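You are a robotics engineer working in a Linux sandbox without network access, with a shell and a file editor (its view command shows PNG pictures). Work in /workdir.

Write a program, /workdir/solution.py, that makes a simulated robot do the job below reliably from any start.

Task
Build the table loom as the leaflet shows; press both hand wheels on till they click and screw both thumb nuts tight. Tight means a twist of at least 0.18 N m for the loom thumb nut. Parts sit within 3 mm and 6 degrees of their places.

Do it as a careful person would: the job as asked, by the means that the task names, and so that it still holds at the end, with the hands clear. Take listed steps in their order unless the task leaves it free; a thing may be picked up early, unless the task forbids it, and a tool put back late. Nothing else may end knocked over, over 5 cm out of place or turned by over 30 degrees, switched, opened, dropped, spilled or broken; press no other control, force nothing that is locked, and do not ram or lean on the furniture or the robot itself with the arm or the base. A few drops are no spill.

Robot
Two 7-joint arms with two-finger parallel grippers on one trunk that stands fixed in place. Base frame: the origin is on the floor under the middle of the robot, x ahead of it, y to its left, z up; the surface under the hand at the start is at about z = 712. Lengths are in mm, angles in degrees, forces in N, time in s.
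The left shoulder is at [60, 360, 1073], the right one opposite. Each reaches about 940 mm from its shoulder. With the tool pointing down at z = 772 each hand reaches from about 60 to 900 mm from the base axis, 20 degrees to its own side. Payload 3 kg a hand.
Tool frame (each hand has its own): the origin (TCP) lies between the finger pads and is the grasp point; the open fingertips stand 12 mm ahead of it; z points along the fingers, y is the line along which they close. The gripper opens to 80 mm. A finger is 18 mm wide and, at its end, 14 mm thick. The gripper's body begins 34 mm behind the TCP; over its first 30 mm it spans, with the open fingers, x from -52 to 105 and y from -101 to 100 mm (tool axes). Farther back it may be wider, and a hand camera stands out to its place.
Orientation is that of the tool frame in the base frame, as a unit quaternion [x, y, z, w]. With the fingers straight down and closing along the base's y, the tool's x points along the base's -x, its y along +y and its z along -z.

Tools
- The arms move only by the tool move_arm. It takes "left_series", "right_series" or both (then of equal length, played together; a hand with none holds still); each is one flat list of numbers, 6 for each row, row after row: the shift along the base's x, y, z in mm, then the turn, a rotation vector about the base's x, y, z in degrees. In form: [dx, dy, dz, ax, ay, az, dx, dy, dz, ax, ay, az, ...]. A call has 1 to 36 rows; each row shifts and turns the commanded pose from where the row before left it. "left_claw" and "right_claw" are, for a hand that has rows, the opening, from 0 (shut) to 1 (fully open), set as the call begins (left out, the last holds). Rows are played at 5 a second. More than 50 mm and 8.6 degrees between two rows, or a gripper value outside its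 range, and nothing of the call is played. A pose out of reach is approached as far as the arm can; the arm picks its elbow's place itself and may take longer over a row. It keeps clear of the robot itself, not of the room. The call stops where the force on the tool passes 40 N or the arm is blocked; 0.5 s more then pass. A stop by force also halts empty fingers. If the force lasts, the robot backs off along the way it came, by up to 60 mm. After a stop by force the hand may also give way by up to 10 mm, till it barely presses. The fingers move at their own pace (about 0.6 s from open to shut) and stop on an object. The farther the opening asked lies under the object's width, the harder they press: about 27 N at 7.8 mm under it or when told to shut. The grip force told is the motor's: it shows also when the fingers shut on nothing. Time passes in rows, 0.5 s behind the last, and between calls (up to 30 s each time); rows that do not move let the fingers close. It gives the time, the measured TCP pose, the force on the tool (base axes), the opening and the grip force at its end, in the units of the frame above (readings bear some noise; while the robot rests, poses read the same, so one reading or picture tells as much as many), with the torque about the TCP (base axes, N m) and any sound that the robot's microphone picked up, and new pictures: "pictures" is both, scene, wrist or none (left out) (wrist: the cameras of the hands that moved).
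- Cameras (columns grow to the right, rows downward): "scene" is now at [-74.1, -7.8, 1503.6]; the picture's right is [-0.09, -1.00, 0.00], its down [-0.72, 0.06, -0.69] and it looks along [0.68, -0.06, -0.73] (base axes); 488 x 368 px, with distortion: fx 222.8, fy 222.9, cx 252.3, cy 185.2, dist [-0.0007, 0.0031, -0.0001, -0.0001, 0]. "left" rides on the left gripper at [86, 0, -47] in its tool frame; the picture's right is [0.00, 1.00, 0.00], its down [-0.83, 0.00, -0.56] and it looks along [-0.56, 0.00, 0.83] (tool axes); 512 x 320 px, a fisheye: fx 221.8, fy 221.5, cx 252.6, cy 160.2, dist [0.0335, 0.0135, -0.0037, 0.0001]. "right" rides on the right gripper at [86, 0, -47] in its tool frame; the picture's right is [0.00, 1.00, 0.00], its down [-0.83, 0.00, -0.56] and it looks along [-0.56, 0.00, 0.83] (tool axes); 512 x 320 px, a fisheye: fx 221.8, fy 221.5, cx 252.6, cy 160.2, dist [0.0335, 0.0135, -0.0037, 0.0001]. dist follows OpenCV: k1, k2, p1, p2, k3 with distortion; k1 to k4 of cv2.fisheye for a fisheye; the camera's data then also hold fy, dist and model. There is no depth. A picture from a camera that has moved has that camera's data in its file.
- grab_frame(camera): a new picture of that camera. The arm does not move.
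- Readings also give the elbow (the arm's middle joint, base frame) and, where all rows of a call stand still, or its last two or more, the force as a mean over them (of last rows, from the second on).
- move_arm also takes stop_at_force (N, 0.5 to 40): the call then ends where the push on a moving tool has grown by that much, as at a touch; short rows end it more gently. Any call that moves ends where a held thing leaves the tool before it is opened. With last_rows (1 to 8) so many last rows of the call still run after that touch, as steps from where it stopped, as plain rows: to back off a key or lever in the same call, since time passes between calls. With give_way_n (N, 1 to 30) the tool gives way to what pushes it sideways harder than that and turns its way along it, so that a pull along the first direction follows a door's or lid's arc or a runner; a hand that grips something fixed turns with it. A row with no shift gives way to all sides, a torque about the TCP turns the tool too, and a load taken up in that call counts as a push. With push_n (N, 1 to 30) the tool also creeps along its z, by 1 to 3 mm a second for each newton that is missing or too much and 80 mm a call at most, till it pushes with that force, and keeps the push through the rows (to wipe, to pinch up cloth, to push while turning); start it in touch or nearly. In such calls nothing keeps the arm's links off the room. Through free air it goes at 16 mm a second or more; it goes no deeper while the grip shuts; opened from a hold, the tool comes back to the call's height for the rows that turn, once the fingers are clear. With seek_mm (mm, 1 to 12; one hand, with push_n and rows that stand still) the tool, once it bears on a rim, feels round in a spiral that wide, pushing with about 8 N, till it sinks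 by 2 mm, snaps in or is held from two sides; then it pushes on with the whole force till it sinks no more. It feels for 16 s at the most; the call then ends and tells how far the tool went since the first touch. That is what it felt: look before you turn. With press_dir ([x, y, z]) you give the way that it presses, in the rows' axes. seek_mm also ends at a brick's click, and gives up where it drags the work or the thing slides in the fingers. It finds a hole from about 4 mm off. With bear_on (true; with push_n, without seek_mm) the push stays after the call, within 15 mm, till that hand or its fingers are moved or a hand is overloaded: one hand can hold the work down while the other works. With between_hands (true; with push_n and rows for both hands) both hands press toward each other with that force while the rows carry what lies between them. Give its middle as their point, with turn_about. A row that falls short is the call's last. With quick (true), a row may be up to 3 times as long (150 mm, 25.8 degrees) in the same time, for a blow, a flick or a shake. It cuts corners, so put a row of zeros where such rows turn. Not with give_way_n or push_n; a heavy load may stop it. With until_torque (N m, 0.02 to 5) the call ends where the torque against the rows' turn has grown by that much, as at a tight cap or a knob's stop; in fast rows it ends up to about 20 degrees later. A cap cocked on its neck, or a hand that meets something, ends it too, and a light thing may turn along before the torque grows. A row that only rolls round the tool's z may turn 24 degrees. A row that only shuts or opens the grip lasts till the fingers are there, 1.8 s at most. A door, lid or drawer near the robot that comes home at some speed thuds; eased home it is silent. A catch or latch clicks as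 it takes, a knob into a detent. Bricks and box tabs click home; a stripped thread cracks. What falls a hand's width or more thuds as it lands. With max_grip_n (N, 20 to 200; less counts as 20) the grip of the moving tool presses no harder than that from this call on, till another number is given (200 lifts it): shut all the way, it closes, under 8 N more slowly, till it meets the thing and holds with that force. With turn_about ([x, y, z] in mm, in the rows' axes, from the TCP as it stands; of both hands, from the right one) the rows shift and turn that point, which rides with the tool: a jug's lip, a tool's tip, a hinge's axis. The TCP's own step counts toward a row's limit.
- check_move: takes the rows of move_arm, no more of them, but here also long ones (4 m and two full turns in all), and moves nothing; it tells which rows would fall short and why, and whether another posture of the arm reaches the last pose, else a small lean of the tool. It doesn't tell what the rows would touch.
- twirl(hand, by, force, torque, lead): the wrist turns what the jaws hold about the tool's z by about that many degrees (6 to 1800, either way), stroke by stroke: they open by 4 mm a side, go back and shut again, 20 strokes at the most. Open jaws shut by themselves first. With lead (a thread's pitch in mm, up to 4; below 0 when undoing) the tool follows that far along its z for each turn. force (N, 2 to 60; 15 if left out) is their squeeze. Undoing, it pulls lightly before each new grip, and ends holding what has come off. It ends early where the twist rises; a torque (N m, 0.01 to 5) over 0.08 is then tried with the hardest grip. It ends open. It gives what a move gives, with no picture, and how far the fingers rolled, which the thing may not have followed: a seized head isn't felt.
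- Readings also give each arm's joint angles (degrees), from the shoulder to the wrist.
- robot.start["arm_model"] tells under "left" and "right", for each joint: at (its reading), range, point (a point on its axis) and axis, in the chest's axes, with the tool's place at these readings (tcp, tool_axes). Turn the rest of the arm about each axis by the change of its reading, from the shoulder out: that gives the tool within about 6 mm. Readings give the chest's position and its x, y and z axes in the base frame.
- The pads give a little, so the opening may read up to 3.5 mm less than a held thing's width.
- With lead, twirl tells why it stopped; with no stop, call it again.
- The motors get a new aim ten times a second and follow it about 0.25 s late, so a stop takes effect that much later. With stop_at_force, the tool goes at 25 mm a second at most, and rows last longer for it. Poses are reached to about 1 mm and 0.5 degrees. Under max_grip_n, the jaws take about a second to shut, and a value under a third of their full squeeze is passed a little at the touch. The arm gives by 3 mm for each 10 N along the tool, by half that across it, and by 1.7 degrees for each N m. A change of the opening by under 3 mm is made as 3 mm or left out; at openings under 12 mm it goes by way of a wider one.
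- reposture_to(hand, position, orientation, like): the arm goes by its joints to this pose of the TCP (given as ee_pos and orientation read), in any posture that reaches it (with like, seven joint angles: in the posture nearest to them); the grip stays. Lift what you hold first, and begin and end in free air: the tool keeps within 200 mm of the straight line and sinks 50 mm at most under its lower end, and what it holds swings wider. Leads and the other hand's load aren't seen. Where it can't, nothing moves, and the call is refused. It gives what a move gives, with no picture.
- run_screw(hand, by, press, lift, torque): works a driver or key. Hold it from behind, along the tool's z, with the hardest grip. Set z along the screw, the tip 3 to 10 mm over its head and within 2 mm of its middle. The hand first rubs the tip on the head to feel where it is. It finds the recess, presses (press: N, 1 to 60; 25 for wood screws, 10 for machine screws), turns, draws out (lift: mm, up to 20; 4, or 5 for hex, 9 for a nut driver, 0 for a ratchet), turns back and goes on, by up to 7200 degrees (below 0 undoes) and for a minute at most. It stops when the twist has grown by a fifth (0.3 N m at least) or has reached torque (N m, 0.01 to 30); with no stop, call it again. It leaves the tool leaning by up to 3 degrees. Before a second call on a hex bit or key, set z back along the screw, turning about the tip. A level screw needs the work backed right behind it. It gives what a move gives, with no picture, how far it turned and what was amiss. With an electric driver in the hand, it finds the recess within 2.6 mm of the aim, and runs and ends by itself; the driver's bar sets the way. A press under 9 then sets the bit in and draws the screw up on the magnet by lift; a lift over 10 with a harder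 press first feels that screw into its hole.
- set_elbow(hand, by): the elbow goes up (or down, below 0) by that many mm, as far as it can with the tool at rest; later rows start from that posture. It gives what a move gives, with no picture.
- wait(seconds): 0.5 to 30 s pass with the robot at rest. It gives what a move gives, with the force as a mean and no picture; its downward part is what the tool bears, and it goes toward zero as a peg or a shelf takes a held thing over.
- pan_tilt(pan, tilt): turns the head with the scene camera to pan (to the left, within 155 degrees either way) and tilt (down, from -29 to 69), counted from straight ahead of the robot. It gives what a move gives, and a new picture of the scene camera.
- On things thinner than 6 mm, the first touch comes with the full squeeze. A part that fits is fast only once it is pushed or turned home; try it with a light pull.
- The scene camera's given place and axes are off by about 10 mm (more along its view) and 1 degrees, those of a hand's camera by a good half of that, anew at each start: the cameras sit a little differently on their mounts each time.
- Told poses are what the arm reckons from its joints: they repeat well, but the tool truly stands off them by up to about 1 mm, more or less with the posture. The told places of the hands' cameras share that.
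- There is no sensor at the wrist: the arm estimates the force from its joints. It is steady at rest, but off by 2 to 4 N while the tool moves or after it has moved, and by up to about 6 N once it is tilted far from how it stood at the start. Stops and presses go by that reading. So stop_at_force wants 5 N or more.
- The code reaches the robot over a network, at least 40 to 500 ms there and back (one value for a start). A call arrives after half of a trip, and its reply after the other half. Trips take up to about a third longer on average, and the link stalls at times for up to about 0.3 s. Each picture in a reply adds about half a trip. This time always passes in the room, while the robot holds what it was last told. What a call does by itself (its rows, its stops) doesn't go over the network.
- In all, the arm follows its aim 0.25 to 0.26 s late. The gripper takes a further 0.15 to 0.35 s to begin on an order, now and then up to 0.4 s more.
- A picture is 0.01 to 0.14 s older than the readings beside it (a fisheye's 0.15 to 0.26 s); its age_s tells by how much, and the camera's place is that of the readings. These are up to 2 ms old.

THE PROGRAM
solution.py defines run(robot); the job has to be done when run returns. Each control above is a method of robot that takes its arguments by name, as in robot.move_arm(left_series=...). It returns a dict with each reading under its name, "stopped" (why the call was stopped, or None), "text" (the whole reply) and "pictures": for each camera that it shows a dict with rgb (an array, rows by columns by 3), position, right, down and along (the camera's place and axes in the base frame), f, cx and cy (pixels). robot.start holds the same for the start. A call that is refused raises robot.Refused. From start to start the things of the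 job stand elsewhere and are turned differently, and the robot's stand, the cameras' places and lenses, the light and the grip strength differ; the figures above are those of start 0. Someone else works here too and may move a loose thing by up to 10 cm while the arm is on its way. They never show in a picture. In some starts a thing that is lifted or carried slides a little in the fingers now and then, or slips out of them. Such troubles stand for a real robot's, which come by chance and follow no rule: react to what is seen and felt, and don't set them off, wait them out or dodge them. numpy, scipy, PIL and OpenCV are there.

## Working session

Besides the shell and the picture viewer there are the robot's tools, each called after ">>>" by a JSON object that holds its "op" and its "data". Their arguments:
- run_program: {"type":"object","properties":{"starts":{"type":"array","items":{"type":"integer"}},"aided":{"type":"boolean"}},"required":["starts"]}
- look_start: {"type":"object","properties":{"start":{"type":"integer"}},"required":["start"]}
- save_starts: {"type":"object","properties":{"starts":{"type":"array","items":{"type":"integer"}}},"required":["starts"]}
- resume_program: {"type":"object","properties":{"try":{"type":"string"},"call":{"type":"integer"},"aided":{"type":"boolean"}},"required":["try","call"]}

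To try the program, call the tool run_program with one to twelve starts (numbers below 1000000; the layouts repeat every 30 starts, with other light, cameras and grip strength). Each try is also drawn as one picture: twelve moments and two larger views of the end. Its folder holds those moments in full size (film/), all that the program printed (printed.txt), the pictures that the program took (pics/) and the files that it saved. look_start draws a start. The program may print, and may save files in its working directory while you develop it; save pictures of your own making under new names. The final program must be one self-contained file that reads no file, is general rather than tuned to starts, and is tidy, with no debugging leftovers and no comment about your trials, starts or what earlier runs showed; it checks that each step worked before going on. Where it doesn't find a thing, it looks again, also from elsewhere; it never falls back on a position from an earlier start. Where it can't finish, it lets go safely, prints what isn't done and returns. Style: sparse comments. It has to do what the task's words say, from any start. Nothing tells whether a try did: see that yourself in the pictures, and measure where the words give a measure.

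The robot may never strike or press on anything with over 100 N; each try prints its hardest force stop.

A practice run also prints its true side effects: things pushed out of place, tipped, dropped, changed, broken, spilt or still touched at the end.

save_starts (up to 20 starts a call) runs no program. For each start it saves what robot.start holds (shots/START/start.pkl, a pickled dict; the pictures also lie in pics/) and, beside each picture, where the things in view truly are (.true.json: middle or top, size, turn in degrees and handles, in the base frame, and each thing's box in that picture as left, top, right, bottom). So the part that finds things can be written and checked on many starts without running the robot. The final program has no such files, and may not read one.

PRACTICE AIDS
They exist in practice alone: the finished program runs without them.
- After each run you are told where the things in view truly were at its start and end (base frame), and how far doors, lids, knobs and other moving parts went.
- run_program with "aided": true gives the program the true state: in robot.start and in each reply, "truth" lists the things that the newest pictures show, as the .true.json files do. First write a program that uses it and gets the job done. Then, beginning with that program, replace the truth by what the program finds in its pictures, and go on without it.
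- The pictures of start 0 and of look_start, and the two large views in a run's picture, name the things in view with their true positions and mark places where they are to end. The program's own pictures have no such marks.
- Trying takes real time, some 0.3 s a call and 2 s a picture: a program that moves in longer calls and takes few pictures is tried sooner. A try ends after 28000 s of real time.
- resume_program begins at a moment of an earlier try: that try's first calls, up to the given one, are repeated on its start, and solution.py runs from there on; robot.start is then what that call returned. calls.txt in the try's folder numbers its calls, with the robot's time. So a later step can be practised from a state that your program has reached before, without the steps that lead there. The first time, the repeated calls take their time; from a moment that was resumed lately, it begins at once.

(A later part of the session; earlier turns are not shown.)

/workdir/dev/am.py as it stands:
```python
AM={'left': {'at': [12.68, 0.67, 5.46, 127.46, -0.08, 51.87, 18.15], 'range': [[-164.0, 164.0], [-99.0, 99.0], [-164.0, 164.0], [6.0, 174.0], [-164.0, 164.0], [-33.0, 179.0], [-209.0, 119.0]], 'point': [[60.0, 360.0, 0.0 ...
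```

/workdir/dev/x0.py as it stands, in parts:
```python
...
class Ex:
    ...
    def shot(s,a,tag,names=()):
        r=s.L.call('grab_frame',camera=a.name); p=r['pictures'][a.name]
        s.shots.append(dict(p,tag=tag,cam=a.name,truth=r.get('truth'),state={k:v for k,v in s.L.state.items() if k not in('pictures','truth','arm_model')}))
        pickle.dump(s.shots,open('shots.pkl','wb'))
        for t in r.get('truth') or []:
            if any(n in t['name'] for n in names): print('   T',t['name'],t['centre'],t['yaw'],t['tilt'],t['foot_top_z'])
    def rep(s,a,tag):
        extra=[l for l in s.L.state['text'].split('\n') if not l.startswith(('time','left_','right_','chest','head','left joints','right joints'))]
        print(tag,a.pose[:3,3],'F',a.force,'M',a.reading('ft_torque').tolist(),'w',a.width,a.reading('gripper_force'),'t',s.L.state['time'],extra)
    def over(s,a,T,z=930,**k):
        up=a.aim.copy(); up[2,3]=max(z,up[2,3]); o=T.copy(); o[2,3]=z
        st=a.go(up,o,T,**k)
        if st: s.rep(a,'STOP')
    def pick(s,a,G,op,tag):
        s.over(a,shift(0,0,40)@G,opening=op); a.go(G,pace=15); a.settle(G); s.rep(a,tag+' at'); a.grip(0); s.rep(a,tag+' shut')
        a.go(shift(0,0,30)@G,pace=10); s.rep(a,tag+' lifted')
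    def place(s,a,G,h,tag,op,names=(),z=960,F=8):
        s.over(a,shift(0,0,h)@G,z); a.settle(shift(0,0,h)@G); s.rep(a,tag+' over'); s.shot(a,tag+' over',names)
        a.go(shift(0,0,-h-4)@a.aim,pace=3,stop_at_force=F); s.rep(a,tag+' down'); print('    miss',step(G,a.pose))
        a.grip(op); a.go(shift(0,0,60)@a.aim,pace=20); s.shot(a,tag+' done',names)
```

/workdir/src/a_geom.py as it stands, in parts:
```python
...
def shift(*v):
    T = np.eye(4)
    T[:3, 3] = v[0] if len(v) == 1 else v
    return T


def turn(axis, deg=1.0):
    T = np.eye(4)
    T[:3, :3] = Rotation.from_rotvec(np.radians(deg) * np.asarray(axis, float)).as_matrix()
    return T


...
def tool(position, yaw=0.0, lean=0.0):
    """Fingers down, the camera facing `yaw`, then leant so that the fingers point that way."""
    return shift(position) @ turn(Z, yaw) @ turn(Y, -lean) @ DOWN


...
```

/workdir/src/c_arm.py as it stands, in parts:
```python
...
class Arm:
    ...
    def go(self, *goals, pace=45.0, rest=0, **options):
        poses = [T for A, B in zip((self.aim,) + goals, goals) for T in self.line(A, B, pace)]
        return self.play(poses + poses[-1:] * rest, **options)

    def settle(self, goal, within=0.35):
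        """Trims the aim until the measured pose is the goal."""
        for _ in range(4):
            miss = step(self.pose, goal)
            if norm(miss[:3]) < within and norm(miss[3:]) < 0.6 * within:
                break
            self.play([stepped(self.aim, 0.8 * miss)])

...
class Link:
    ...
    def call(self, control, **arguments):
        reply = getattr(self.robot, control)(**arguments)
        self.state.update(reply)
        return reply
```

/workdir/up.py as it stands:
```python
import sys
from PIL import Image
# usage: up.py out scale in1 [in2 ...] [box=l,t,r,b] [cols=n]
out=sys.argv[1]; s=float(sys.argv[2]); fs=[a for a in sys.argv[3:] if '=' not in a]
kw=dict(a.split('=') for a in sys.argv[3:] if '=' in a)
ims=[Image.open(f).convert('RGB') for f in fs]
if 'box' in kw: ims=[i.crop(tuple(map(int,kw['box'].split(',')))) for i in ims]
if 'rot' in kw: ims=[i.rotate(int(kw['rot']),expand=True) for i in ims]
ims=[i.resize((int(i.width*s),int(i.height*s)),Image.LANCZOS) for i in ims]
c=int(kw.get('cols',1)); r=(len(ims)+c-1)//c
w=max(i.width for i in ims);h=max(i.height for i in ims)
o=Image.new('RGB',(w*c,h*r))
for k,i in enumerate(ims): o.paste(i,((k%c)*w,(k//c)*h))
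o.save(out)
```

View /workdir/tmp/a.png

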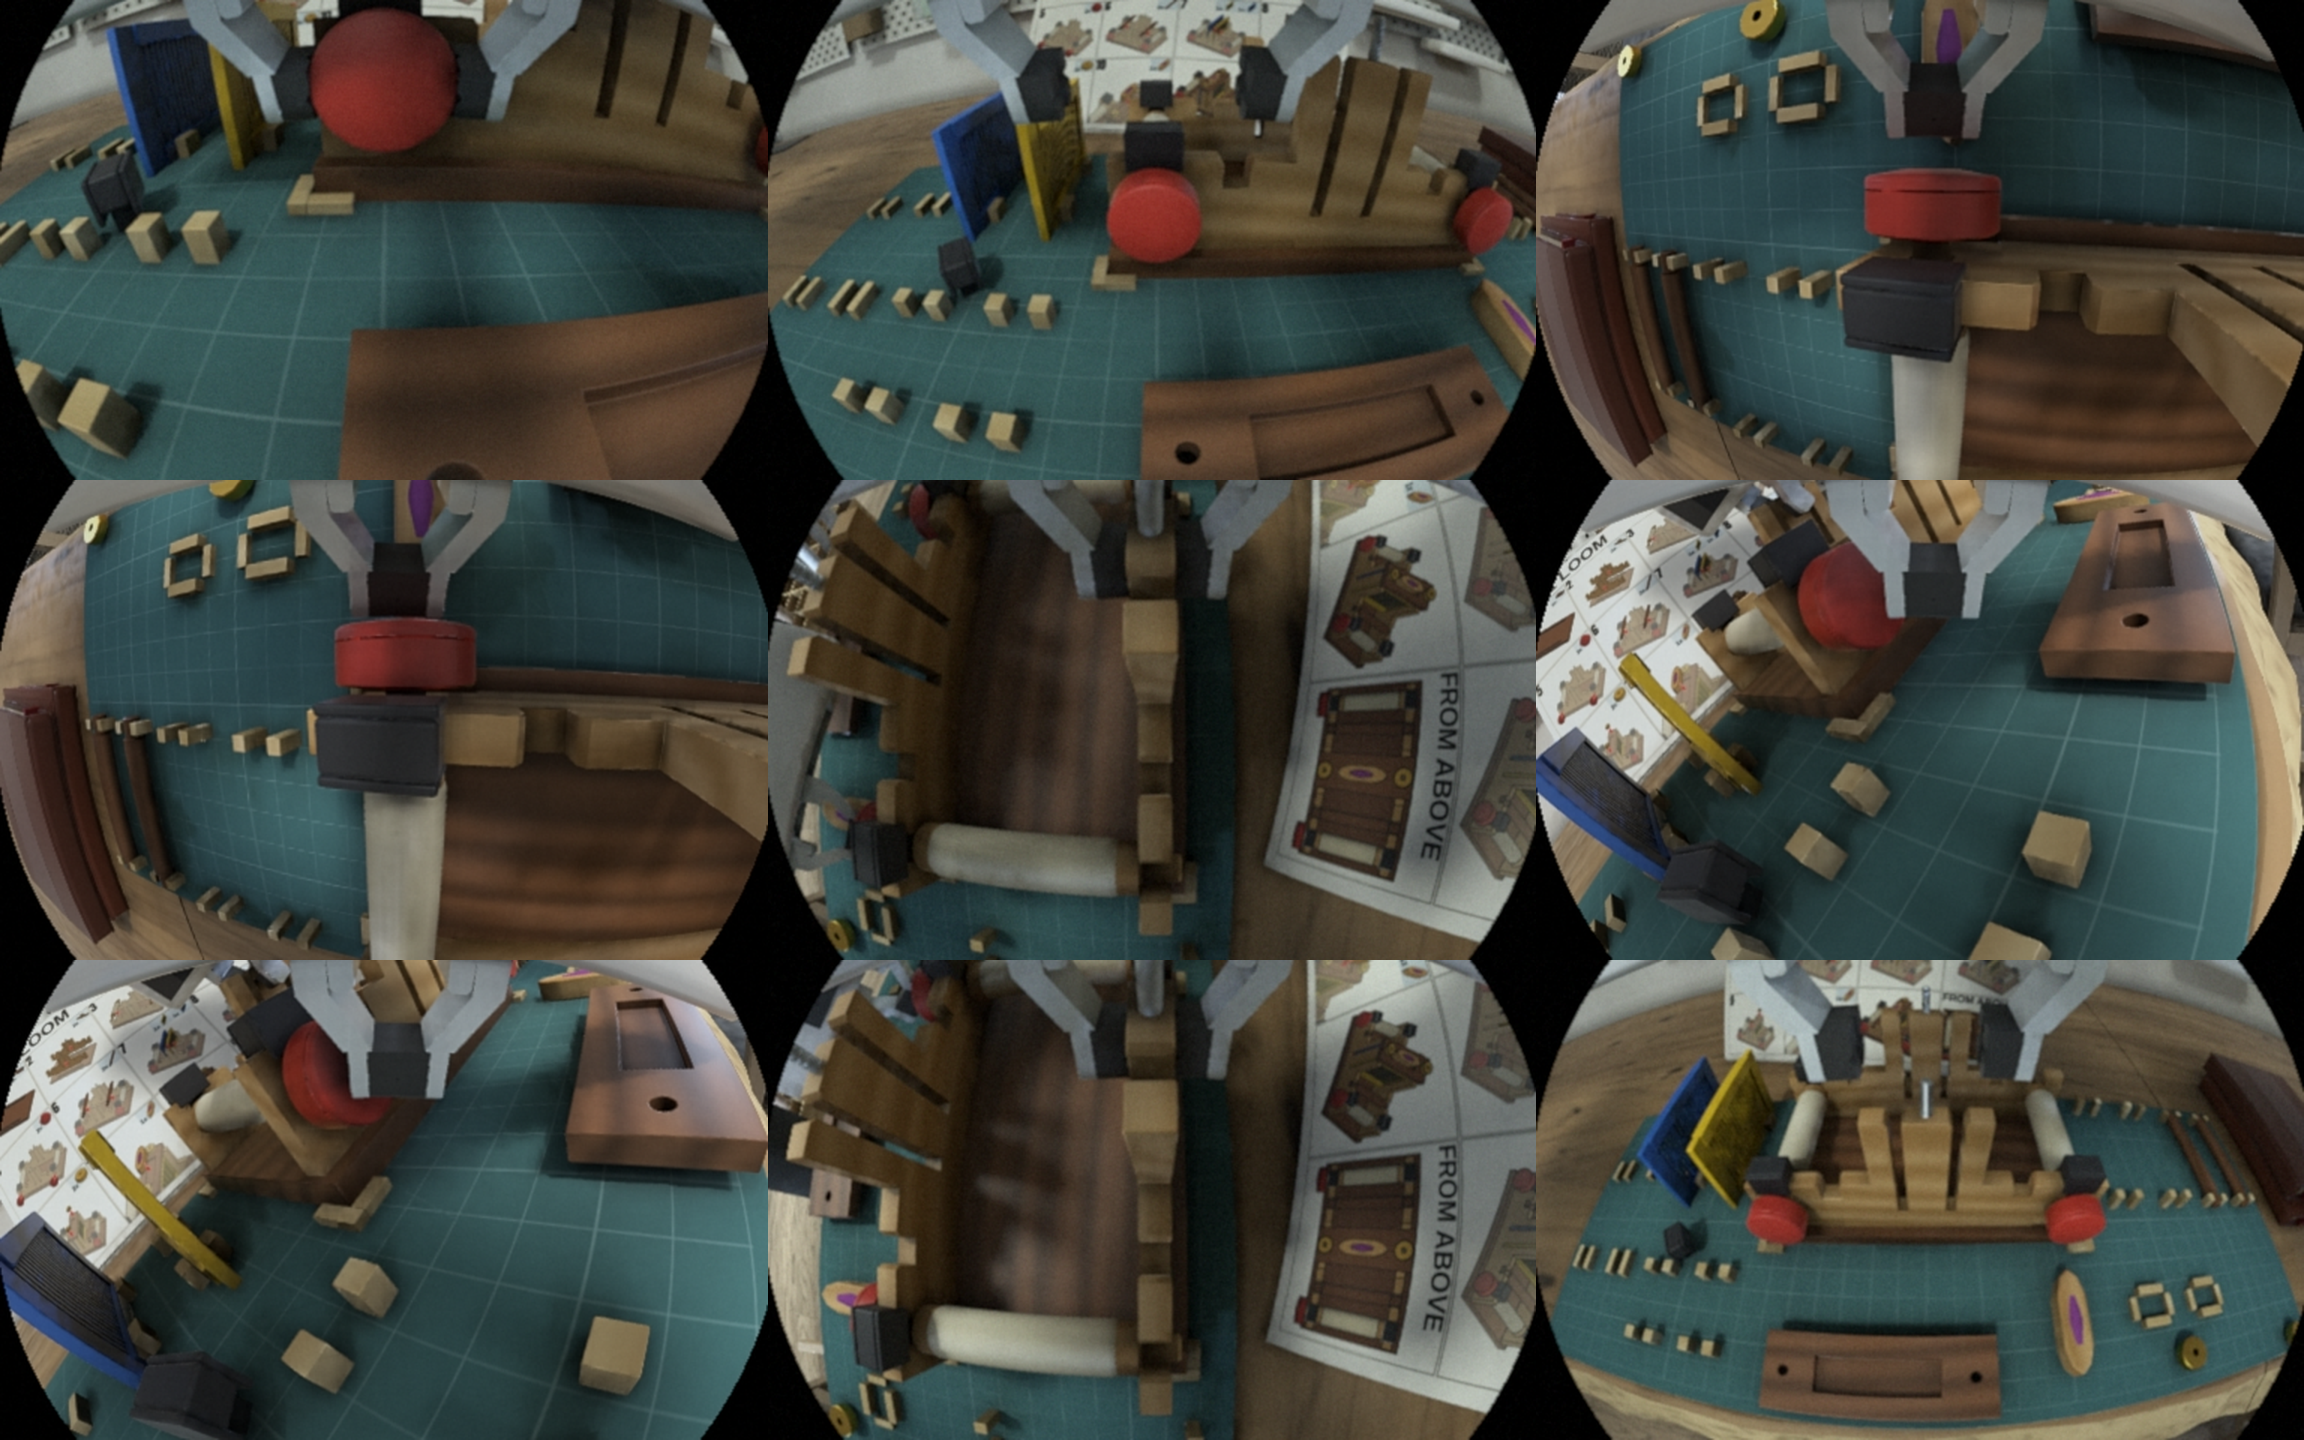

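```bash
cd /workdir; tail -2 runs/010_start22/calls.txt; cat > dev/x5.py <<'E'
def run(robot):
    robot.start.setdefault('arm_model',AM)
    e=Ex(robot); l,r=e.l,e.r
    LO=shift(717.4,-111,732)
    for y0,y1 in((-404,62),(-454,-62)):
        g=tool([0,0,5],0,0)
        e.pick(r,shift(737,y0,726)@turn(X,-12)@g,30,'rod')
        e.place(r,LO@shift(0,y1,43)@g,22,'rod',22,['rod'])
    for y0,y1 in((60,-16),(115,16)):
        g=tool([0,0,76],0,10)
        a=l if y0==115 or True else r
        e.over(r,tool([500,-420,950]))
        e.pick(a,shift(741,y0,718)@g,30,'heddle')
        e.place(a,LO@shift(0,y1,22)@g,86,'heddle',20,['heddle'],1000)
    e.over(l,tool([450,400,1000]),1000)
    g=tool([0,0,3],0,0)
    e.pick(r,shift(544.3,-81,731)@turn(Z,90)@g,66,'bar')
    e.place(r,LO@shift(0,0,107)@g,27,'bar',66,['bar','side'])
    e.pick(r,shift(525,-459,724.5)@tool([0,0,7.5],90),40,'nut')
    G=LO@shift(-60,0,123+6.5+4)@tool([0,0,7.5],20)
    e.over(r,G); r.settle(G); e.shot(r,'nut over',['nut'])
    r.go(shift(0,0,-16)@r.aim,pace=1.5,stop_at_force=5); e.rep(r,'nut down'); e.shot(r,'nut down',['nut'])
    for k in range(5):
        e.L.call('twirl',hand='right',by=720,force=15,torque=0.25,lead=1.0); e.rep(r,'twirl'); r.aim=r.pose
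        print({k:v for k,v in e.L.state.items() if not k.startswith(('left','right','truth','text','pictures','arm_model','chest'))})
        e.shot(r,'twirled',['nut','bar'])
        if e.L.state['stopped']: break
E
cat src/a_geom.py src/c_arm.py dev/am.py dev/x0.py dev/x5.py > solution.py
```

```text
236 348.9 s move_arm
237 349.2 s grab_frame
```

>>> {"op": "resume_program", "data": {"try": "010_start22", "call": 237, "aided": true}}

```text
start 22: the program ran to its end; ended at 527 s after 115 calls; force stops 2, the hardest at 54 N; side effects: loom bar does not stay where it was left; picture: runs/011_start22/film.png
truly, at the start (base frame, mm): loom side middle [665.0, 235.0, 784.0], turned 0.0 degrees; loom side middle [665.0, 175.0, 784.0], turned 0.0 degrees; loom beam middle [727.0, -285.0, 731.0], turned -90.0 degrees; loom rod middle [735.0, -405.0, 726.0], turned -90.0 degrees; blue heddle middle [740.0, 115.0, 757.0], turned -90.0 degrees; loom beam middle [727.0, -345.0, 731.0], turned -90.0 degrees; loom rod middle [735.0, -455.0, 726.0], turned -90.0 degrees; yellow heddle middle [740.0, 60.0, 757.0], turned -90.0 degrees; bearing key middle [514.0, 191.0, 731.0], turned 138.0 degrees; bearing key middle [511.0, 139.0, 731.0], turned -61.0 degrees; bearing key middle [606.0, -14.0, 731.0], turned -21.0 degrees; bearing key middle [630.0, 95.0, 731.0], turned -146.0 degrees; loom top bar middle [543.0, -80.0, 731.0], turned 0.0 degrees; loom shuttle middle [575.0, -210.0, 726.0], turned -90.0 degrees; loom hand wheel middle [580.0, -284.0, 738.0], turned -90.0 degrees; loom thumb nut middle [523.0, -458.0, 724.0], turned 155.0 degrees
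truly, at the end (base frame, mm): loom side middle [658.0, -109.0, 788.0], turned -90.0 degrees; loom side middle [777.0, -109.0, 788.0], turned 90.0 degrees; loom beam middle [711.0, -9.0, 762.0], turned -90.0 degrees; loom rod middle [717.0, -47.0, 774.0], turned -90.0 degrees; blue heddle middle [719.0, -93.0, 791.0], turned -90.0 degrees; loom beam middle [711.0, -209.0, 762.0], turned -90.0 degrees; loom rod middle [717.0, -171.0, 774.0], turned -90.0 degrees; yellow heddle middle [719.0, -124.0, 791.0], turned -90.0 degrees; bearing key middle [658.0, -9.0, 783.0], turned 90.0 degrees; bearing key middle [777.0, -9.0, 783.0], turned -90.0 degrees; bearing key middle [658.0, -209.0, 783.0], turned 90.0 degrees; bearing key middle [631.0, 97.0, 731.0], turned -146.0 degrees; loom top bar middle [718.0, -166.0, 804.0], turned -90.0 degrees; loom shuttle middle [577.0, -208.0, 726.0], turned -90.0 degrees; loom hand wheel middle [637.0, -209.0, 762.0], turned -90.0 degrees; loom thumb nut middle [619.0, -450.0, 724.0], turned 155.0 degrees
e force on the tool changed by as much as was asked; the commanded pose now lies on the row's line, as far along as the tool got", 'stopped in row 30 (left hand)': "the force on the tool changed by as much as was asked; the commanded pose now lies on the row's line, as far along as the tool got", 'stopped in row 7 (left hand)': "the force on the tool changed by as much as was asked; the commanded pose now lies on the row's line, as far along as the tool got", 'stopped in row 6 (right hand)': "the force on the tool changed by as much as was asked; the commanded pose now lies on the row's line, as far along as the tool got", 'stopped in row 7 (right hand)': "the force on the tool changed by as much as was asked; the commanded pose now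 lies on the row's line, as far along as the tool got", 'fingers rolled': 0.0, 'strokes': 0}
   T loom top bar [718.0, -166.0, 804.0] -91.0 48 [780.0, 828.0]
   T loom thumb nut [619.0, -450.0, 724.0] 155.0 0 [718.0, 731.0]
twirl [ 658.1 -110.4  867.2] F [0.3 0.3 2.4] M [-0.08, -0.07, -0.1] w 0.0 31.1 t 526.5 ['stops so far: 2, the hardest at 54 N', 'fingers rolled: 0.0', 'strokes: 0', 'stopped: the jaws are shut, and hold nothing']
{'stopped': 'the jaws are shut, and hold nothing', 'time': 526.5, 'head pan, tilt': [-9.2, 48.1], 'taken': '', 'stops so far': '2, the hardest at 54 N', 'stopped in row 3 (right hand)': 'the force on the tool passed its limit at 45 N (the readings are from after the stop); the commanded pose is now the measured one', 'stopped in row 9 (right hand)': "the force on the tool changed by as much as was asked; the commanded pose now lies on the row's line, as far along as the tool got", 'stopped in row 30 (left hand)': "the force on the tool changed by as much as was asked; the commanded pose now lies on the row's line, as far along as the tool got", 'stopped in row 7 (left hand)': "the force on the tool changed by as much as was asked; the commanded pose now lies on the row's line, as far along as the tool got", 'stopped in row 6 (right hand)': "the force on the tool changed by as much as was asked; the commanded pose now lies on the row's line, as far along as the tool got", 'stopped in row 7 (right hand)': "the force on the tool changed by as much as was asked; the commanded pose now lies on the row's line, as far along as the tool got", 'fingers rolled': 0.0, 'strokes': 0}
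   T loom top bar [718.0, -166.0, 804.0] -90.0 47 [781.0, 827.0]
   T loom thumb nut [619.0, -450.0, 724.0] 155.0 0 [718.0, 731.0]
```

```bash
cd /workdir; grep -v "^{" runs/011_start22/printed.txt | cut -c1-230 | sed 's/M \[[^]]*\]//' | head -70; python3 up.py tmp/a.png 1.2 $(ls runs/011_start22/pics/*.png | head -12) cols=3 rot=180
```

```text
rod at [ 737.4 -402.6  735.8] F [-15.3  -1.   34.5]  w 29.2 0.0 t 358.4 ['stops so far: 1, the hardest at 54 N']
rod shut [ 738.4 -401.5  734.3] F [-7.5  2.5 28.8]  w 14.5 42.7 t 359.8 ['stops so far: 1, the hardest at 54 N']
rod lifted [ 737.3 -403.   760.6] F [-0.1 -0.6  0.4]  w 14.5 43.1 t 361.6 ['stops so far: 1, the hardest at 54 N']
rod over [717.5 -48.6 801.6] F [-0.2 -1.2  1.1]  w 14.5 42.7 t 369.7 ['stops so far: 1, the hardest at 54 N']
   T loom rod [717.0, -49.0, 793.0] -90.0 89 [784.0, 802.0]
   T loom rod [737.0, -453.0, 726.0] -90.0 90 [717.0, 735.0]
rod down [717.4 -48.1 782.5] F [-1.6  0.5  3.3]  w 14.5 43.5 t 372.8 ['stops so far: 1, the hardest at 54 N', "stopped in row 9 (right hand): the force on the tool changed by as much as was asked; the comman
    miss [ 0.   0.9  2.5 -0.2 -0.3 -0. ]
   T loom rod [717.0, -48.0, 774.0] -90.0 90 [765.0, 782.0]
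   T loom rod [737.0, -453.0, 726.0] -90.0 90 [717.0, 735.0]
rod at [ 737.5 -453.2  735.8] F [-13.1  -1.5  33.3]  w 29.7 0.1 t 385.6 ['stops so far: 2, the hardest at 54 N']
rod shut [ 738.1 -450.8  734.3] F [-7.7  1.9 29. ]  w 14.5 42.7 t 387.0 ['stops so far: 2, the hardest at 54 N']
rod lifted [ 736.8 -453.7  760.6] F [-0.9 -0.3  2.1]  w 14.5 43.3 t 388.8 ['stops so far: 2, the hardest at 54 N']
rod over [ 717.5 -172.9  801.8] F [ 0.  -0.5  0.5]  w 14.5 42.9 t 393.0 ['stops so far: 2, the hardest at 54 N']
   T loom rod [716.0, -46.0, 774.0] -90.0 90 [765.0, 783.0]
   T loom rod [717.0, -174.0, 793.0] -90.0 90 [784.0, 802.0]
rod down [ 717.4 -171.   782.5] F [0.9 3.3 2.7]  w 14.5 42.9 t 396.1 ['stops so far: 2, the hardest at 54 N', "stopped in row 9 (right hand): the force on the tool changed by as much as was asked; the commande
    miss [ 0.   2.   2.5  0.  -0.1  0. ]
   T loom rod [716.0, -46.0, 774.0] -90.0 90 [765.0, 783.0]
   T loom rod [717.0, -171.0, 774.0] -90.0 90 [765.0, 783.0]
heddle at [741.5  59.  793.6] F [-0.6 -1.   0.8]  w 29.9 0.0 t 412.1 ['stops so far: 2, the hardest at 54 N']
heddle shut [741.6  59.3 793.7] F [-0.8 -0.7  1. ]  w 9.2 42.4 t 413.7 ['stops so far: 2, the hardest at 54 N']
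heddle lifted [741.8  60.  824.1] F [ 0.3  0.  -0.8]  w 9.2 43.1 t 415.2 ['stops so far: 2, the hardest at 54 N']
heddle over [ 717.4 -127.4  916.5] F [1.  0.4 0.5]  w 9.2 42.8 t 422.3 ['stops so far: 2, the hardest at 54 N']
   T blue heddle [740.0, 117.0, 757.0] -90.0 0 [718.0, 797.0]
   T yellow heddle [717.0, -126.0, 880.0] -90.0 2 [840.0, 920.0]
heddle down [ 718.  -125.4  827.8] F [-0.5  3.6  2. ]  w 9.2 43.5 t 429.9 ['stops so far: 2, the hardest at 54 N', "stopped in row 30 (left hand): the force on the tool changed by as much as was asked; the comm
    miss [ 0.6  1.6 -2.2 -0.1 -0.2  0.1]
   T blue heddle [740.0, 117.0, 757.0] -90.0 0 [718.0, 797.0]
   T yellow heddle [717.0, -124.0, 791.0] -90.0 0 [752.0, 831.0]
heddle at [740.7 116.  793. ] F [ 0.4 -0.5  0.9]  w 30.1 0.0 t 443.3 ['stops so far: 2, the hardest at 54 N']
heddle shut [741.4 115.4 793.4] F [-0.5 -0.1  1.1]  w 9.2 42.9 t 444.7 ['stops so far: 2, the hardest at 54 N']
heddle lifted [739.5 113.7 823.8] F [ 0.3 -0.5  0.8]  w 9.2 42.4 t 446.2 ['stops so far: 2, the hardest at 54 N']
heddle over [717.4 -95.7 916. ] F [-0.2 -0.5 -0.9]  w 9.2 43.5 t 453.3 ['stops so far: 2, the hardest at 54 N']
   T blue heddle [717.0, -95.0, 880.0] -89.0 1 [840.0, 920.0]
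   T yellow heddle [717.0, -124.0, 791.0] -90.0 0 [752.0, 831.0]
heddle down [717.5 -94.8 905.1] F [-0.3 -0.2  1.8]  w 9.2 43.2 t 455.8 ['stops so far: 2, the hardest at 54 N', "stopped in row 7 (left hand): the force on the tool changed by as much as was asked; the command
    miss [ 0.1  0.2 75.1 -0.   0.2  0.3]
   T blue heddle [735.0, -93.0, 824.0] -90.0 25 [760.0, 888.0]
   T yellow heddle [717.0, -124.0, 792.0] -90.0 0 [752.0, 831.0]
bar at [544.1 -81.5 733.4] F [ 0.1 -0.5  2.1]  w 66.0 0.0 t 472.6 ['stops so far: 2, the hardest at 54 N']
bar shut [544.2 -81.  733.4] F [0.1 0.9 2.3]  w 51.3 43.0 t 474.5 ['stops so far: 2, the hardest at 54 N']
bar lifted [543.5 -83.  765.1] F [-1.7  0.8  1.4]  w 51.3 42.7 t 476.1 ['stops so far: 2, the hardest at 54 N']
bar over [ 717.6 -110.8  868.8] F [-0.9  0.2 -0.1]  w 51.3 42.9 t 484.6 ['stops so far: 2, the hardest at 54 N']
   T loom side [658.0, -109.0, 788.0] -90.0 0 [722.0, 855.0]
   T loom side [777.0, -109.0, 788.0] 90.0 0 [722.0, 855.0]
   T loom top bar [721.0, -111.0, 867.0] -90.0 0 [861.0, 872.0]
bar down [ 717.5 -110.4  862. ] F [-1.5 -1.6  4.2]  w 51.3 42.8 t 487.0 ['stops so far: 2, the hardest at 54 N', "stopped in row 6 (right hand): the force on the tool changed by as much as was asked; the comman
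    miss [ 0.1  0.6 20.  -0.   0.   0.2]
   T loom side [658.0, -109.0, 788.0] -90.0 0 [722.0, 855.0]
   T loom side [777.0, -109.0, 788.0] 90.0 0 [722.0, 855.0]
   T loom top bar [717.0, -167.0, 804.0] -92.0 50 [780.0, 829.0]
nut at [ 524.8 -458.1  731.3] F [0.2 0.4 0.6]  w 40.2 0.1 t 499.5 ['stops so far: 2, the hardest at 54 N']
nut shut [ 524.8 -458.2  731.4] F [0.1 0.5 0.6]  w 0.0 31.3 t 500.9 ['stops so far: 2, the hardest at 54 N']
nut lifted [ 525.1 -460.   761.9] F [-1.7  0.8  2.2]  w 0.0 31.8 t 502.5 ['stops so far: 2, the hardest at 54 N']
   T loom thumb nut [619.0, -450.0, 724.0] 155.0 0 [718.0, 731.0]
nut down [ 658.  -110.4  867.2] F [-0.2  0.3  2.8]  w 0.0 31.7 t 512.9 ['stops so far: 2, the hardest at 54 N', "stopped in row 7 (right hand): the force on the tool changed by as much as was asked; the comm
   T loom thumb nut [619.0, -450.0, 724.0] 155.0 0 [718.0, 731.0]
twirl [ 658.1 -110.3  867.2] F [0.1 0.3 2.5]  w 0.0 31.0 t 515.6 ['stops so far: 2, the hardest at 54 N', 'fingers rolled: 0.0', 'strokes: 0', 'stopped: the jaws are shut, and hold nothing']
   T loom top bar [717.0, -167.0, 804.0] -91.0 50 [780.0, 828.0]
   T loom thumb nut [619.0, -450.0, 724.0] 155.0 0 [718.0, 731.0]
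twirl [ 658.1 -110.4  867.2] F [0.2 0.3 2.5]  w 0.0 31.1 t 518.3 ['stops so far: 2, the hardest at 54 N', 'fingers rolled: 0.0', 'strokes: 0', 'stopped: the jaws are shut, and hold nothing']
   T loom top bar [717.0, -166.0, 804.0] -91.0 49 [780.0, 828.0]
   T loom thumb nut [619.0, -450.0, 724.0] 155.0 0 [718.0, 731.0]
twirl [ 658.1 -110.4  867.2] F [0.1 0.3 2.5]  w 0.0 31.7 t 521.0 ['stops so far: 2, the hardest at 54 N', 'fingers rolled: 0.0', 'strokes: 0', 'stopped: the jaws are shut, and hold nothing']
   T loom top bar [717.0, -166.0, 804.0] -91.0 48 [780.0, 828.0]
   T loom thumb nut [619.0, -450.0, 724.0] 155.0 0 [718.0, 731.0]
twirl [ 658.1 -110.3  867.2] F [0.2 0.3 2.4]  w 0.0 31.1 t 523.8 ['stops so far: 2, the hardest at 54 N', 'fingers rolled: 0.0', 'strokes: 0', 'stopped: the jaws are shut, and hold nothing']
   T loom top bar [718.0, -166.0, 804.0] -91.0 48 [780.0, 828.0]
   T loom thumb nut [619.0, -450.0, 724.0] 155.0 0 [718.0, 731.0]
```

View /workdir/tmp/a.png

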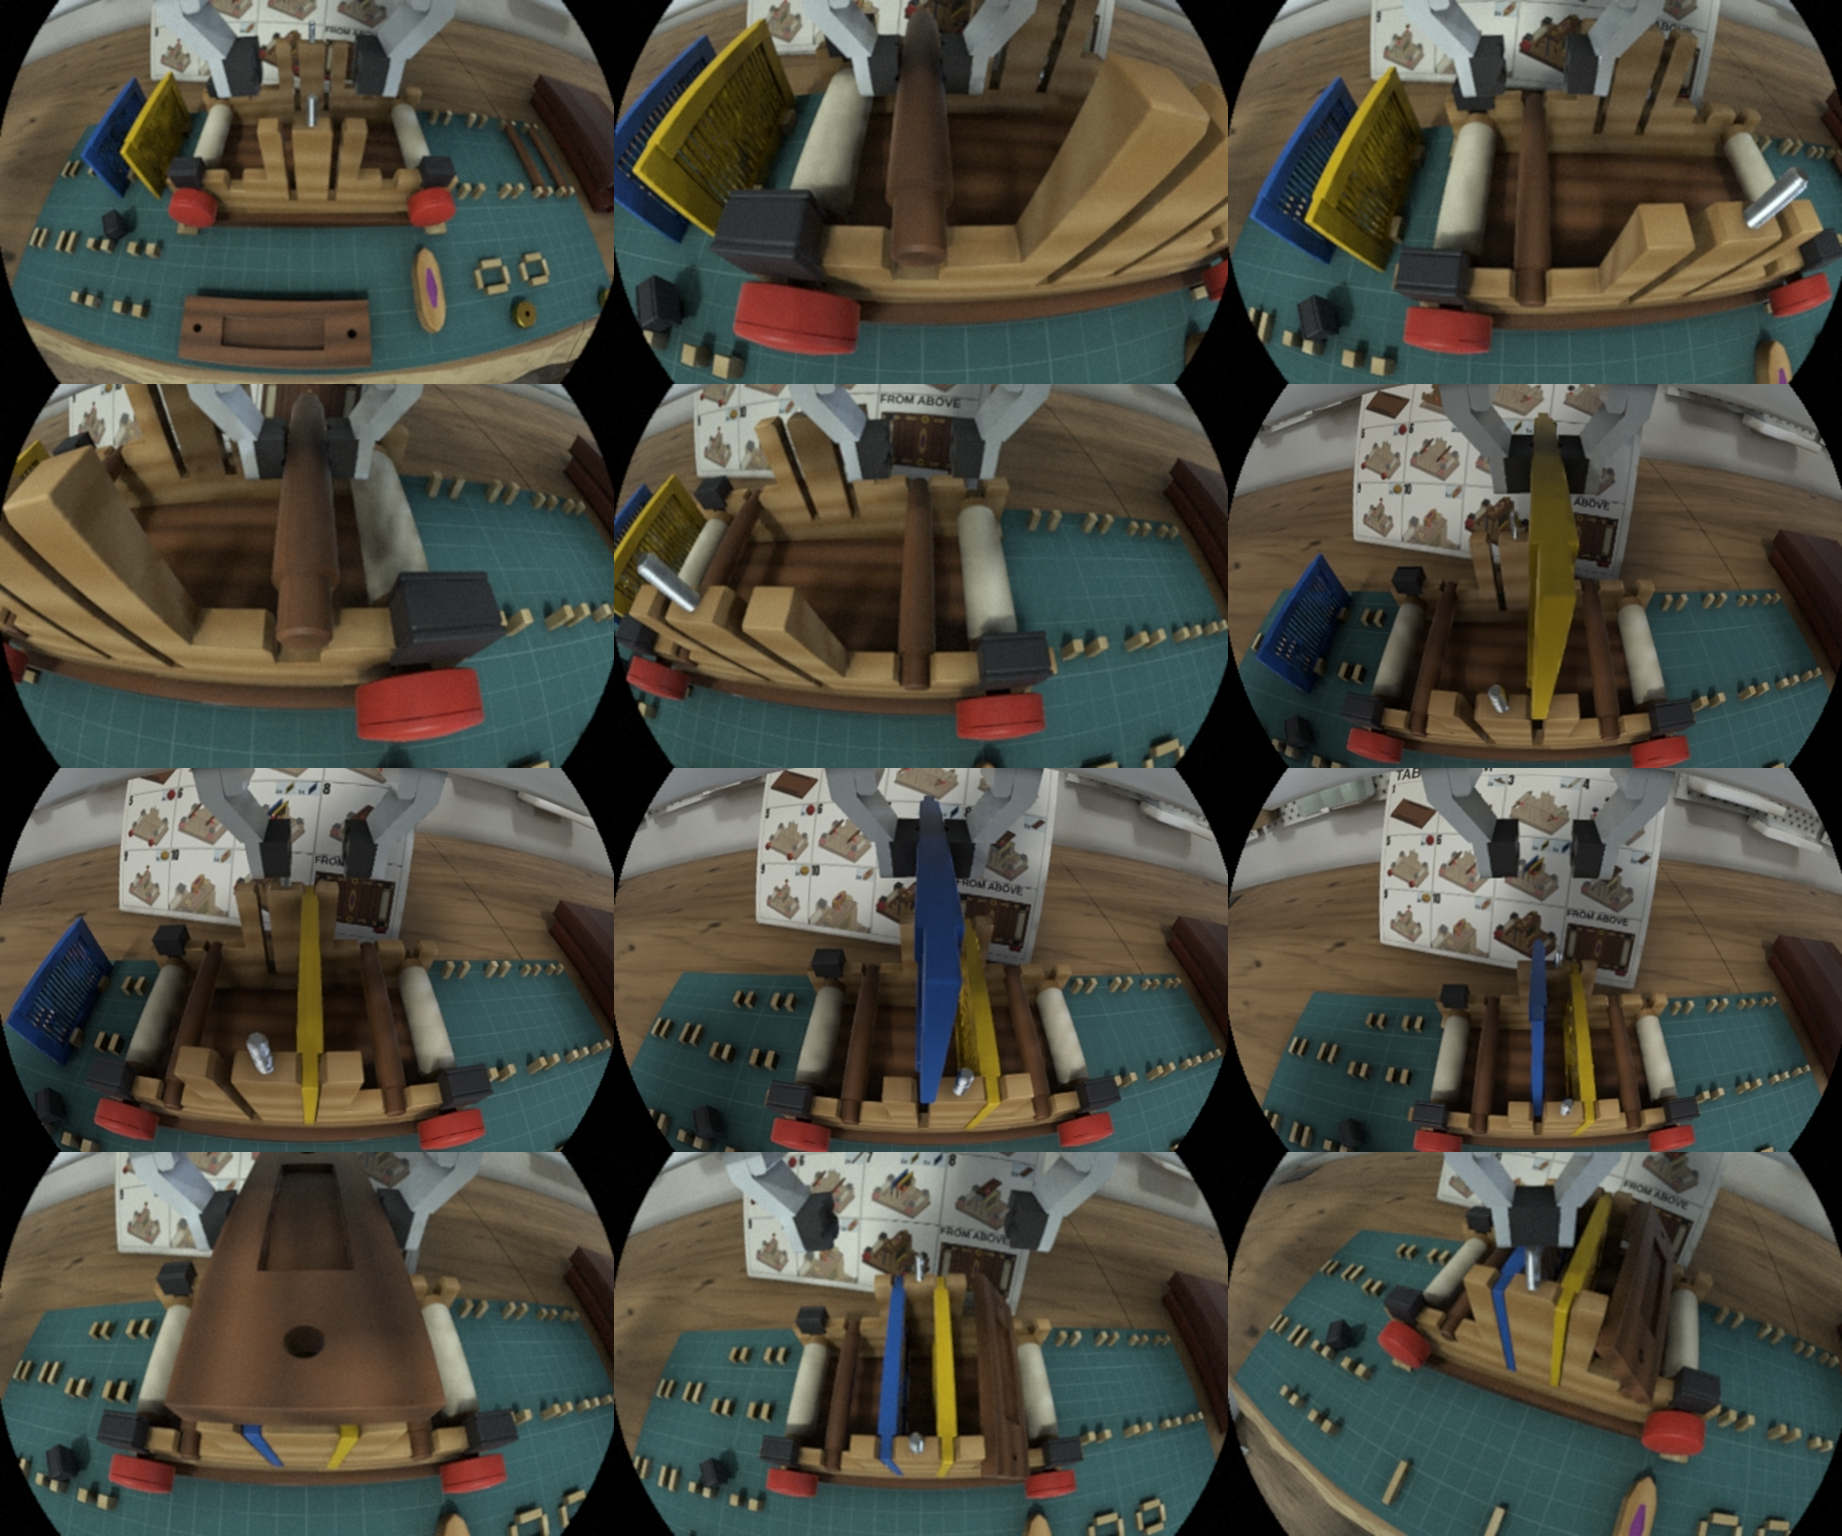

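```bash
cd /workdir; grep -n grab runs/011_start22/calls.txt | tail -14 | head -6; cat > dev/x6.py <<'E'
def true(e,a,name):
    e.shot(a,'look',[name]); t=[t for t in e.shots[-1]['truth'] if name in t['name']][0]
    return shift(t['centre'])@turn(Z,t['yaw'])
def run(robot):
    robot.start.setdefault('arm_model',AM)
    e=Ex(robot); l,r=e.l,e.r
    LO=shift(717.6,-109,732)
    e.over(l,tool([450,400,1000]),1000)
    g=tool([0,0,3],0,0)
    e.over(r,tool([544,-80,860],90)); B=true(e,r,'bar')
    e.pick(r,B@turn(Z,90)@g,66,'bar')
    e.place(r,LO@shift(0,0,107)@g,27,'bar',66,['bar','side'])
    e.over(r,tool([560,-430,850],20)); N=true(e,r,'nut'); e.over(r,tool(N[:3,3]+[0,0,60],90),800); N=true(e,r,'nut')
    e.pick(r,shift(N[0,3],N[1,3],724.5)@tool([0,0,7.5],90),40,'nut')
    G=LO@shift(-60,0,123+6.5+4)@tool([0,0,7.5],20)
    e.over(r,G); r.settle(G); e.shot(r,'nut over',['nut','side'])
    r.go(shift(0,0,-16)@r.aim,pace=1.5,stop_at_force=5); e.rep(r,'nut down'); e.shot(r,'nut down',['nut'])
    for k in range(5):
        rr=e.L.call('twirl',hand='right',by=540,force=15,torque=0.25,lead=1.0); e.rep(r,'twirl'); r.aim=r.pose
        e.shot(r,'twirled',['nut','bar'])
        if e.L.state['stopped']: break
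E
cat src/a_geom.py src/c_arm.py dev/am.py dev/x0.py dev/x6.py > solution.py
```

```text
269:269 399.3 s grab_frame
284:284 422.6 s grab_frame
288:288 433.5 s grab_frame
303:303 453.6 s grab_frame
307:307 458.8 s grab_frame
322:322 484.9 s grab_frame
```

>>> {"op": "resume_program", "data": {"try": "011_start22", "call": 307, "aided": true}}

```text
start 22: the program ran to its end; ended at 554 s after 51 calls; force stops 3, the hardest at 72 N; side effects: loom side0 is still touched; picture: runs/012_start22/film.png
truly, at the start (base frame, mm): loom side middle [665.0, 235.0, 784.0], turned 0.0 degrees; loom side middle [665.0, 175.0, 784.0], turned 0.0 degrees; loom beam middle [727.0, -285.0, 731.0], turned -90.0 degrees; loom rod middle [735.0, -405.0, 726.0], turned -90.0 degrees; blue heddle middle [740.0, 115.0, 757.0], turned -90.0 degrees; loom beam middle [727.0, -345.0, 731.0], turned -90.0 degrees; loom rod middle [735.0, -455.0, 726.0], turned -90.0 degrees; yellow heddle middle [740.0, 60.0, 757.0], turned -90.0 degrees; bearing key middle [514.0, 191.0, 731.0], turned 138.0 degrees; bearing key middle [511.0, 139.0, 731.0], turned -61.0 degrees; bearing key middle [606.0, -14.0, 731.0], turned -21.0 degrees; bearing key middle [630.0, 95.0, 731.0], turned -146.0 degrees; loom top bar middle [543.0, -80.0, 731.0], turned 0.0 degrees; loom shuttle middle [575.0, -210.0, 726.0], turned -90.0 degrees; loom hand wheel middle [580.0, -284.0, 738.0], turned -90.0 degrees; loom thumb nut middle [523.0, -458.0, 724.0], turned 155.0 degrees
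truly, at the end (base frame, mm): loom side middle [658.0, -109.0, 788.0], turned -90.0 degrees; loom side middle [777.0, -109.0, 788.0], turned 90.0 degrees; loom beam middle [710.0, -9.0, 762.0], turned -90.0 degrees; loom rod middle [717.0, -47.0, 774.0], turned -90.0 degrees; blue heddle middle [718.0, -93.0, 791.0], turned -90.0 degrees; loom beam middle [711.0, -209.0, 762.0], turned -90.0 degrees; loom rod middle [717.0, -172.0, 774.0], turned -90.0 degrees; yellow heddle middle [718.0, -124.0, 791.0], turned -90.0 degrees; bearing key middle [658.0, -9.0, 783.0], turned 90.0 degrees; bearing key middle [777.0, -9.0, 783.0], turned -90.0 degrees; bearing key middle [658.0, -209.0, 783.0], turned 90.0 degrees; bearing key middle [631.0, 97.0, 731.0], turned -146.0 degrees; loom top bar middle [718.0, -109.0, 839.0], turned -90.0 degrees; loom shuttle middle [577.0, -208.0, 726.0], turned -90.0 degrees; loom hand wheel middle [637.0, -209.0, 762.0], turned -90.0 degrees; loom thumb nut middle [562.0, -132.0, 730.0], turned -18.0 degrees
 w 12.9 43.0 t 510.0 ['stops so far: 3, the hardest at 72 N']
nut lifted [ 608.2 -451.8  761.5] F [-0.8  0.1  1.9] M [-0.02, -0.07, -0.13] w 12.9 43.2 t 511.4 ['stops so far: 3, the hardest at 72 N']
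   T loom side [658.0, -109.0, 788.0] -90.0 0 [722.0, 855.0]
   T loom side [777.0, -109.0, 788.0] 90.0 0 [722.0, 855.0]
   T loom thumb nut [659.0, -109.0, 871.0] 20.0 90 [854.0, 888.0]
nut down [ 658.  -109.4  869. ] F [-0.6  0.6  2.5] M [-0.12, -0.12, -0.08] w 12.9 42.9 t 521.7 ['stops so far: 3, the hardest at 72 N', "stopped in row 6 (right hand): the force on the tool changed by as much as was asked; the commanded pose now lies on the row's line, as far along as the tool got"]
   T loom thumb nut [659.0, -109.0, 867.0] 20.0 90 [850.0, 884.0]
twirl [ 659.  -108.9  867.4] F [-1.6  1.1  1.3] M [-0.27, -0.14, -0.16] w 0.0 25.7 t 542.7 ['heard: thud', 'stops so far: 3, the hardest at 72 N', 'fingers rolled: 130.0', 'strokes: 2', 'stopped: the grip shut on nothing']
   T loom top bar [718.0, -109.0, 839.0] -90.0 0 [834.0, 844.0]
   T loom thumb nut [562.0, -132.0, 730.0] -18.0 90 [713.0, 747.0]
twirl [ 659.  -108.9  867.4] F [-1.6  1.1  1.3] M [-0.28, -0.14, -0.15] w 0.0 26.1 t 545.4 ['stops so far: 3, the hardest at 72 N', 'fingers rolled: 0.0', 'strokes: 0', 'stopped: the jaws are shut, and hold nothing']
   T loom top bar [718.0, -109.0, 839.0] -90.0 0 [834.0, 844.0]
   T loom thumb nut [562.0, -132.0, 730.0] -18.0 90 [713.0, 747.0]
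twirl [ 659.  -108.9  867.4] F [-1.4  1.   1.2] M [-0.27, -0.14, -0.14] w 0.0 25.2 t 548.1 ['stops so far: 3, the hardest at 72 N', 'fingers rolled: 0.0', 'strokes: 0', 'stopped: the jaws are shut, and hold nothing']
   T loom top bar [718.0, -109.0, 839.0] -90.0 0 [834.0, 844.0]
   T loom thumb nut [562.0, -132.0, 730.0] -18.0 90 [713.0, 747.0]
twirl [ 659.  -108.9  867.4] F [-1.5  1.1  1.2] M [-0.28, -0.15, -0.15] w 0.0 25.1 t 550.8 ['stops so far: 3, the hardest at 72 N', 'fingers rolled: 0.0', 'strokes: 0', 'stopped: the jaws are shut, and hold nothing']
   T loom top bar [718.0, -109.0, 839.0] -90.0 0 [834.0, 844.0]
   T loom thumb nut [562.0, -132.0, 730.0] -18.0 90 [713.0, 747.0]
twirl [ 659.  -108.9  867.4] F [-1.6  1.1  1.3] M [-0.28, -0.15, -0.15] w 0.0 26.0 t 553.5 ['stops so far: 3, the hardest at 72 N', 'fingers rolled: 0.0', 'strokes: 0', 'stopped: the jaws are shut, and hold nothing']
   T loom top bar [718.0, -109.0, 839.0] -90.0 0 [834.0, 844.0]
   T loom thumb nut [562.0, -132.0, 730.0] -18.0 90 [713.0, 747.0]
```

```bash
cd /workdir; cat runs/012_start22/printed.txt | cut -c1-260 | head -70; python3 up.py tmp/a.png 1.2 $(ls runs/012_start22/pics/*.png | tail -n +3| head -9) cols=3 rot=180
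```

```text
   T loom top bar [544.0, -78.0, 731.0] 0.0 0 [726.0, 736.0]
bar at [544.3 -78.1 735. ] F [ 0.  -0.4  2.5] M [0.08, 0.02, -0.1] w 66.0 0.0 t 474.9 ['stops so far: 2, the hardest at 54 N']
bar shut [544.2 -78.1 734.9] F [ 0.2 -0.1  2.7] M [0.11, 0.01, -0.1] w 51.3 43.2 t 476.8 ['stops so far: 2, the hardest at 54 N']
bar lifted [543.9 -77.7 763.5] F [-1.6  0.3  0.6] M [0.02, -0.16, -0.08] w 51.3 42.3 t 478.2 ['stops so far: 2, the hardest at 54 N']
bar over [ 718.  -108.4  868.4] F [-1.3 -0.7  1.1] M [0.01, -0.09, -0.12] w 51.3 42.9 t 486.7 ['stops so far: 2, the hardest at 54 N']
   T loom side [658.0, -109.0, 788.0] -90.0 0 [722.0, 855.0]
   T loom side [777.0, -109.0, 788.0] 90.0 0 [722.0, 855.0]
   T loom top bar [718.0, -109.0, 865.0] -90.0 0 [859.0, 870.0]
bar down [ 718.3 -108.7  843. ] F [-2.1  0.9  2.8] M [-0.15, -0.21, -0.09] w 51.3 42.8 t 490.3 ['stops so far: 2, the hardest at 54 N', "stopped in row 11 (right hand): the force on the tool changed by as much as was asked; the commanded pose now lies on the r
    miss [ 0.7  0.3  1.   0.   0.  -0.3]
   T loom side [658.0, -109.0, 788.0] -90.0 0 [722.0, 855.0]
   T loom side [777.0, -109.0, 788.0] 90.0 0 [722.0, 855.0]
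   T loom top bar [718.0, -109.0, 839.0] -90.0 0 [834.0, 844.0]
   T loom thumb nut [525.0, -456.0, 724.0] 155.0 0 [718.0, 731.0]
   T loom thumb nut [608.0, -451.0, 724.0] 153.0 0 [718.0, 731.0]
nut at [ 608.1 -451.2  732.1] F [0.9 0.3 2.3] M [-0.13, 0.09, -0.08] w 40.2 0.0 t 508.6 ['stops so far: 3, the hardest at 72 N']
nut shut [ 608.  -451.2  732.1] F [ 0.5 -0.6  1.9] M [-0.08, 0.05, -0.1] w 12.9 43.0 t 510.0 ['stops so far: 3, the hardest at 72 N']
nut lifted [ 608.2 -451.8  761.5] F [-0.8  0.1  1.9] M [-0.02, -0.07, -0.13] w 12.9 43.2 t 511.4 ['stops so far: 3, the hardest at 72 N']
   T loom side [658.0, -109.0, 788.0] -90.0 0 [722.0, 855.0]
   T loom side [777.0, -109.0, 788.0] 90.0 0 [722.0, 855.0]
   T loom thumb nut [659.0, -109.0, 871.0] 20.0 90 [854.0, 888.0]
nut down [ 658.  -109.4  869. ] F [-0.6  0.6  2.5] M [-0.12, -0.12, -0.08] w 12.9 42.9 t 521.7 ['stops so far: 3, the hardest at 72 N', "stopped in row 6 (right hand): the force on the tool changed by as much as was asked; the commanded pose now lies on the ro
   T loom thumb nut [659.0, -109.0, 867.0] 20.0 90 [850.0, 884.0]
twirl [ 659.  -108.9  867.4] F [-1.6  1.1  1.3] M [-0.27, -0.14, -0.16] w 0.0 25.7 t 542.7 ['heard: thud', 'stops so far: 3, the hardest at 72 N', 'fingers rolled: 130.0', 'strokes: 2', 'stopped: the grip shut on nothing']
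   T loom top bar [718.0, -109.0, 839.0] -90.0 0 [834.0, 844.0]
   T loom thumb nut [562.0, -132.0, 730.0] -18.0 90 [713.0, 747.0]
twirl [ 659.  -108.9  867.4] F [-1.6  1.1  1.3] M [-0.28, -0.14, -0.15] w 0.0 26.1 t 545.4 ['stops so far: 3, the hardest at 72 N', 'fingers rolled: 0.0', 'strokes: 0', 'stopped: the jaws are shut, and hold nothing']
   T loom top bar [718.0, -109.0, 839.0] -90.0 0 [834.0, 844.0]
   T loom thumb nut [562.0, -132.0, 730.0] -18.0 90 [713.0, 747.0]
twirl [ 659.  -108.9  867.4] F [-1.4  1.   1.2] M [-0.27, -0.14, -0.14] w 0.0 25.2 t 548.1 ['stops so far: 3, the hardest at 72 N', 'fingers rolled: 0.0', 'strokes: 0', 'stopped: the jaws are shut, and hold nothing']
   T loom top bar [718.0, -109.0, 839.0] -90.0 0 [834.0, 844.0]
   T loom thumb nut [562.0, -132.0, 730.0] -18.0 90 [713.0, 747.0]
twirl [ 659.  -108.9  867.4] F [-1.5  1.1  1.2] M [-0.28, -0.15, -0.15] w 0.0 25.1 t 550.8 ['stops so far: 3, the hardest at 72 N', 'fingers rolled: 0.0', 'strokes: 0', 'stopped: the jaws are shut, and hold nothing']
   T loom top bar [718.0, -109.0, 839.0] -90.0 0 [834.0, 844.0]
   T loom thumb nut [562.0, -132.0, 730.0] -18.0 90 [713.0, 747.0]
twirl [ 659.  -108.9  867.4] F [-1.6  1.1  1.3] M [-0.28, -0.15, -0.15] w 0.0 26.0 t 553.5 ['stops so far: 3, the hardest at 72 N', 'fingers rolled: 0.0', 'strokes: 0', 'stopped: the jaws are shut, and hold nothing']
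   T loom top bar [718.0, -109.0, 839.0] -90.0 0 [834.0, 844.0]
   T loom thumb nut [562.0, -132.0, 730.0] -18.0 90 [713.0, 747.0]
```

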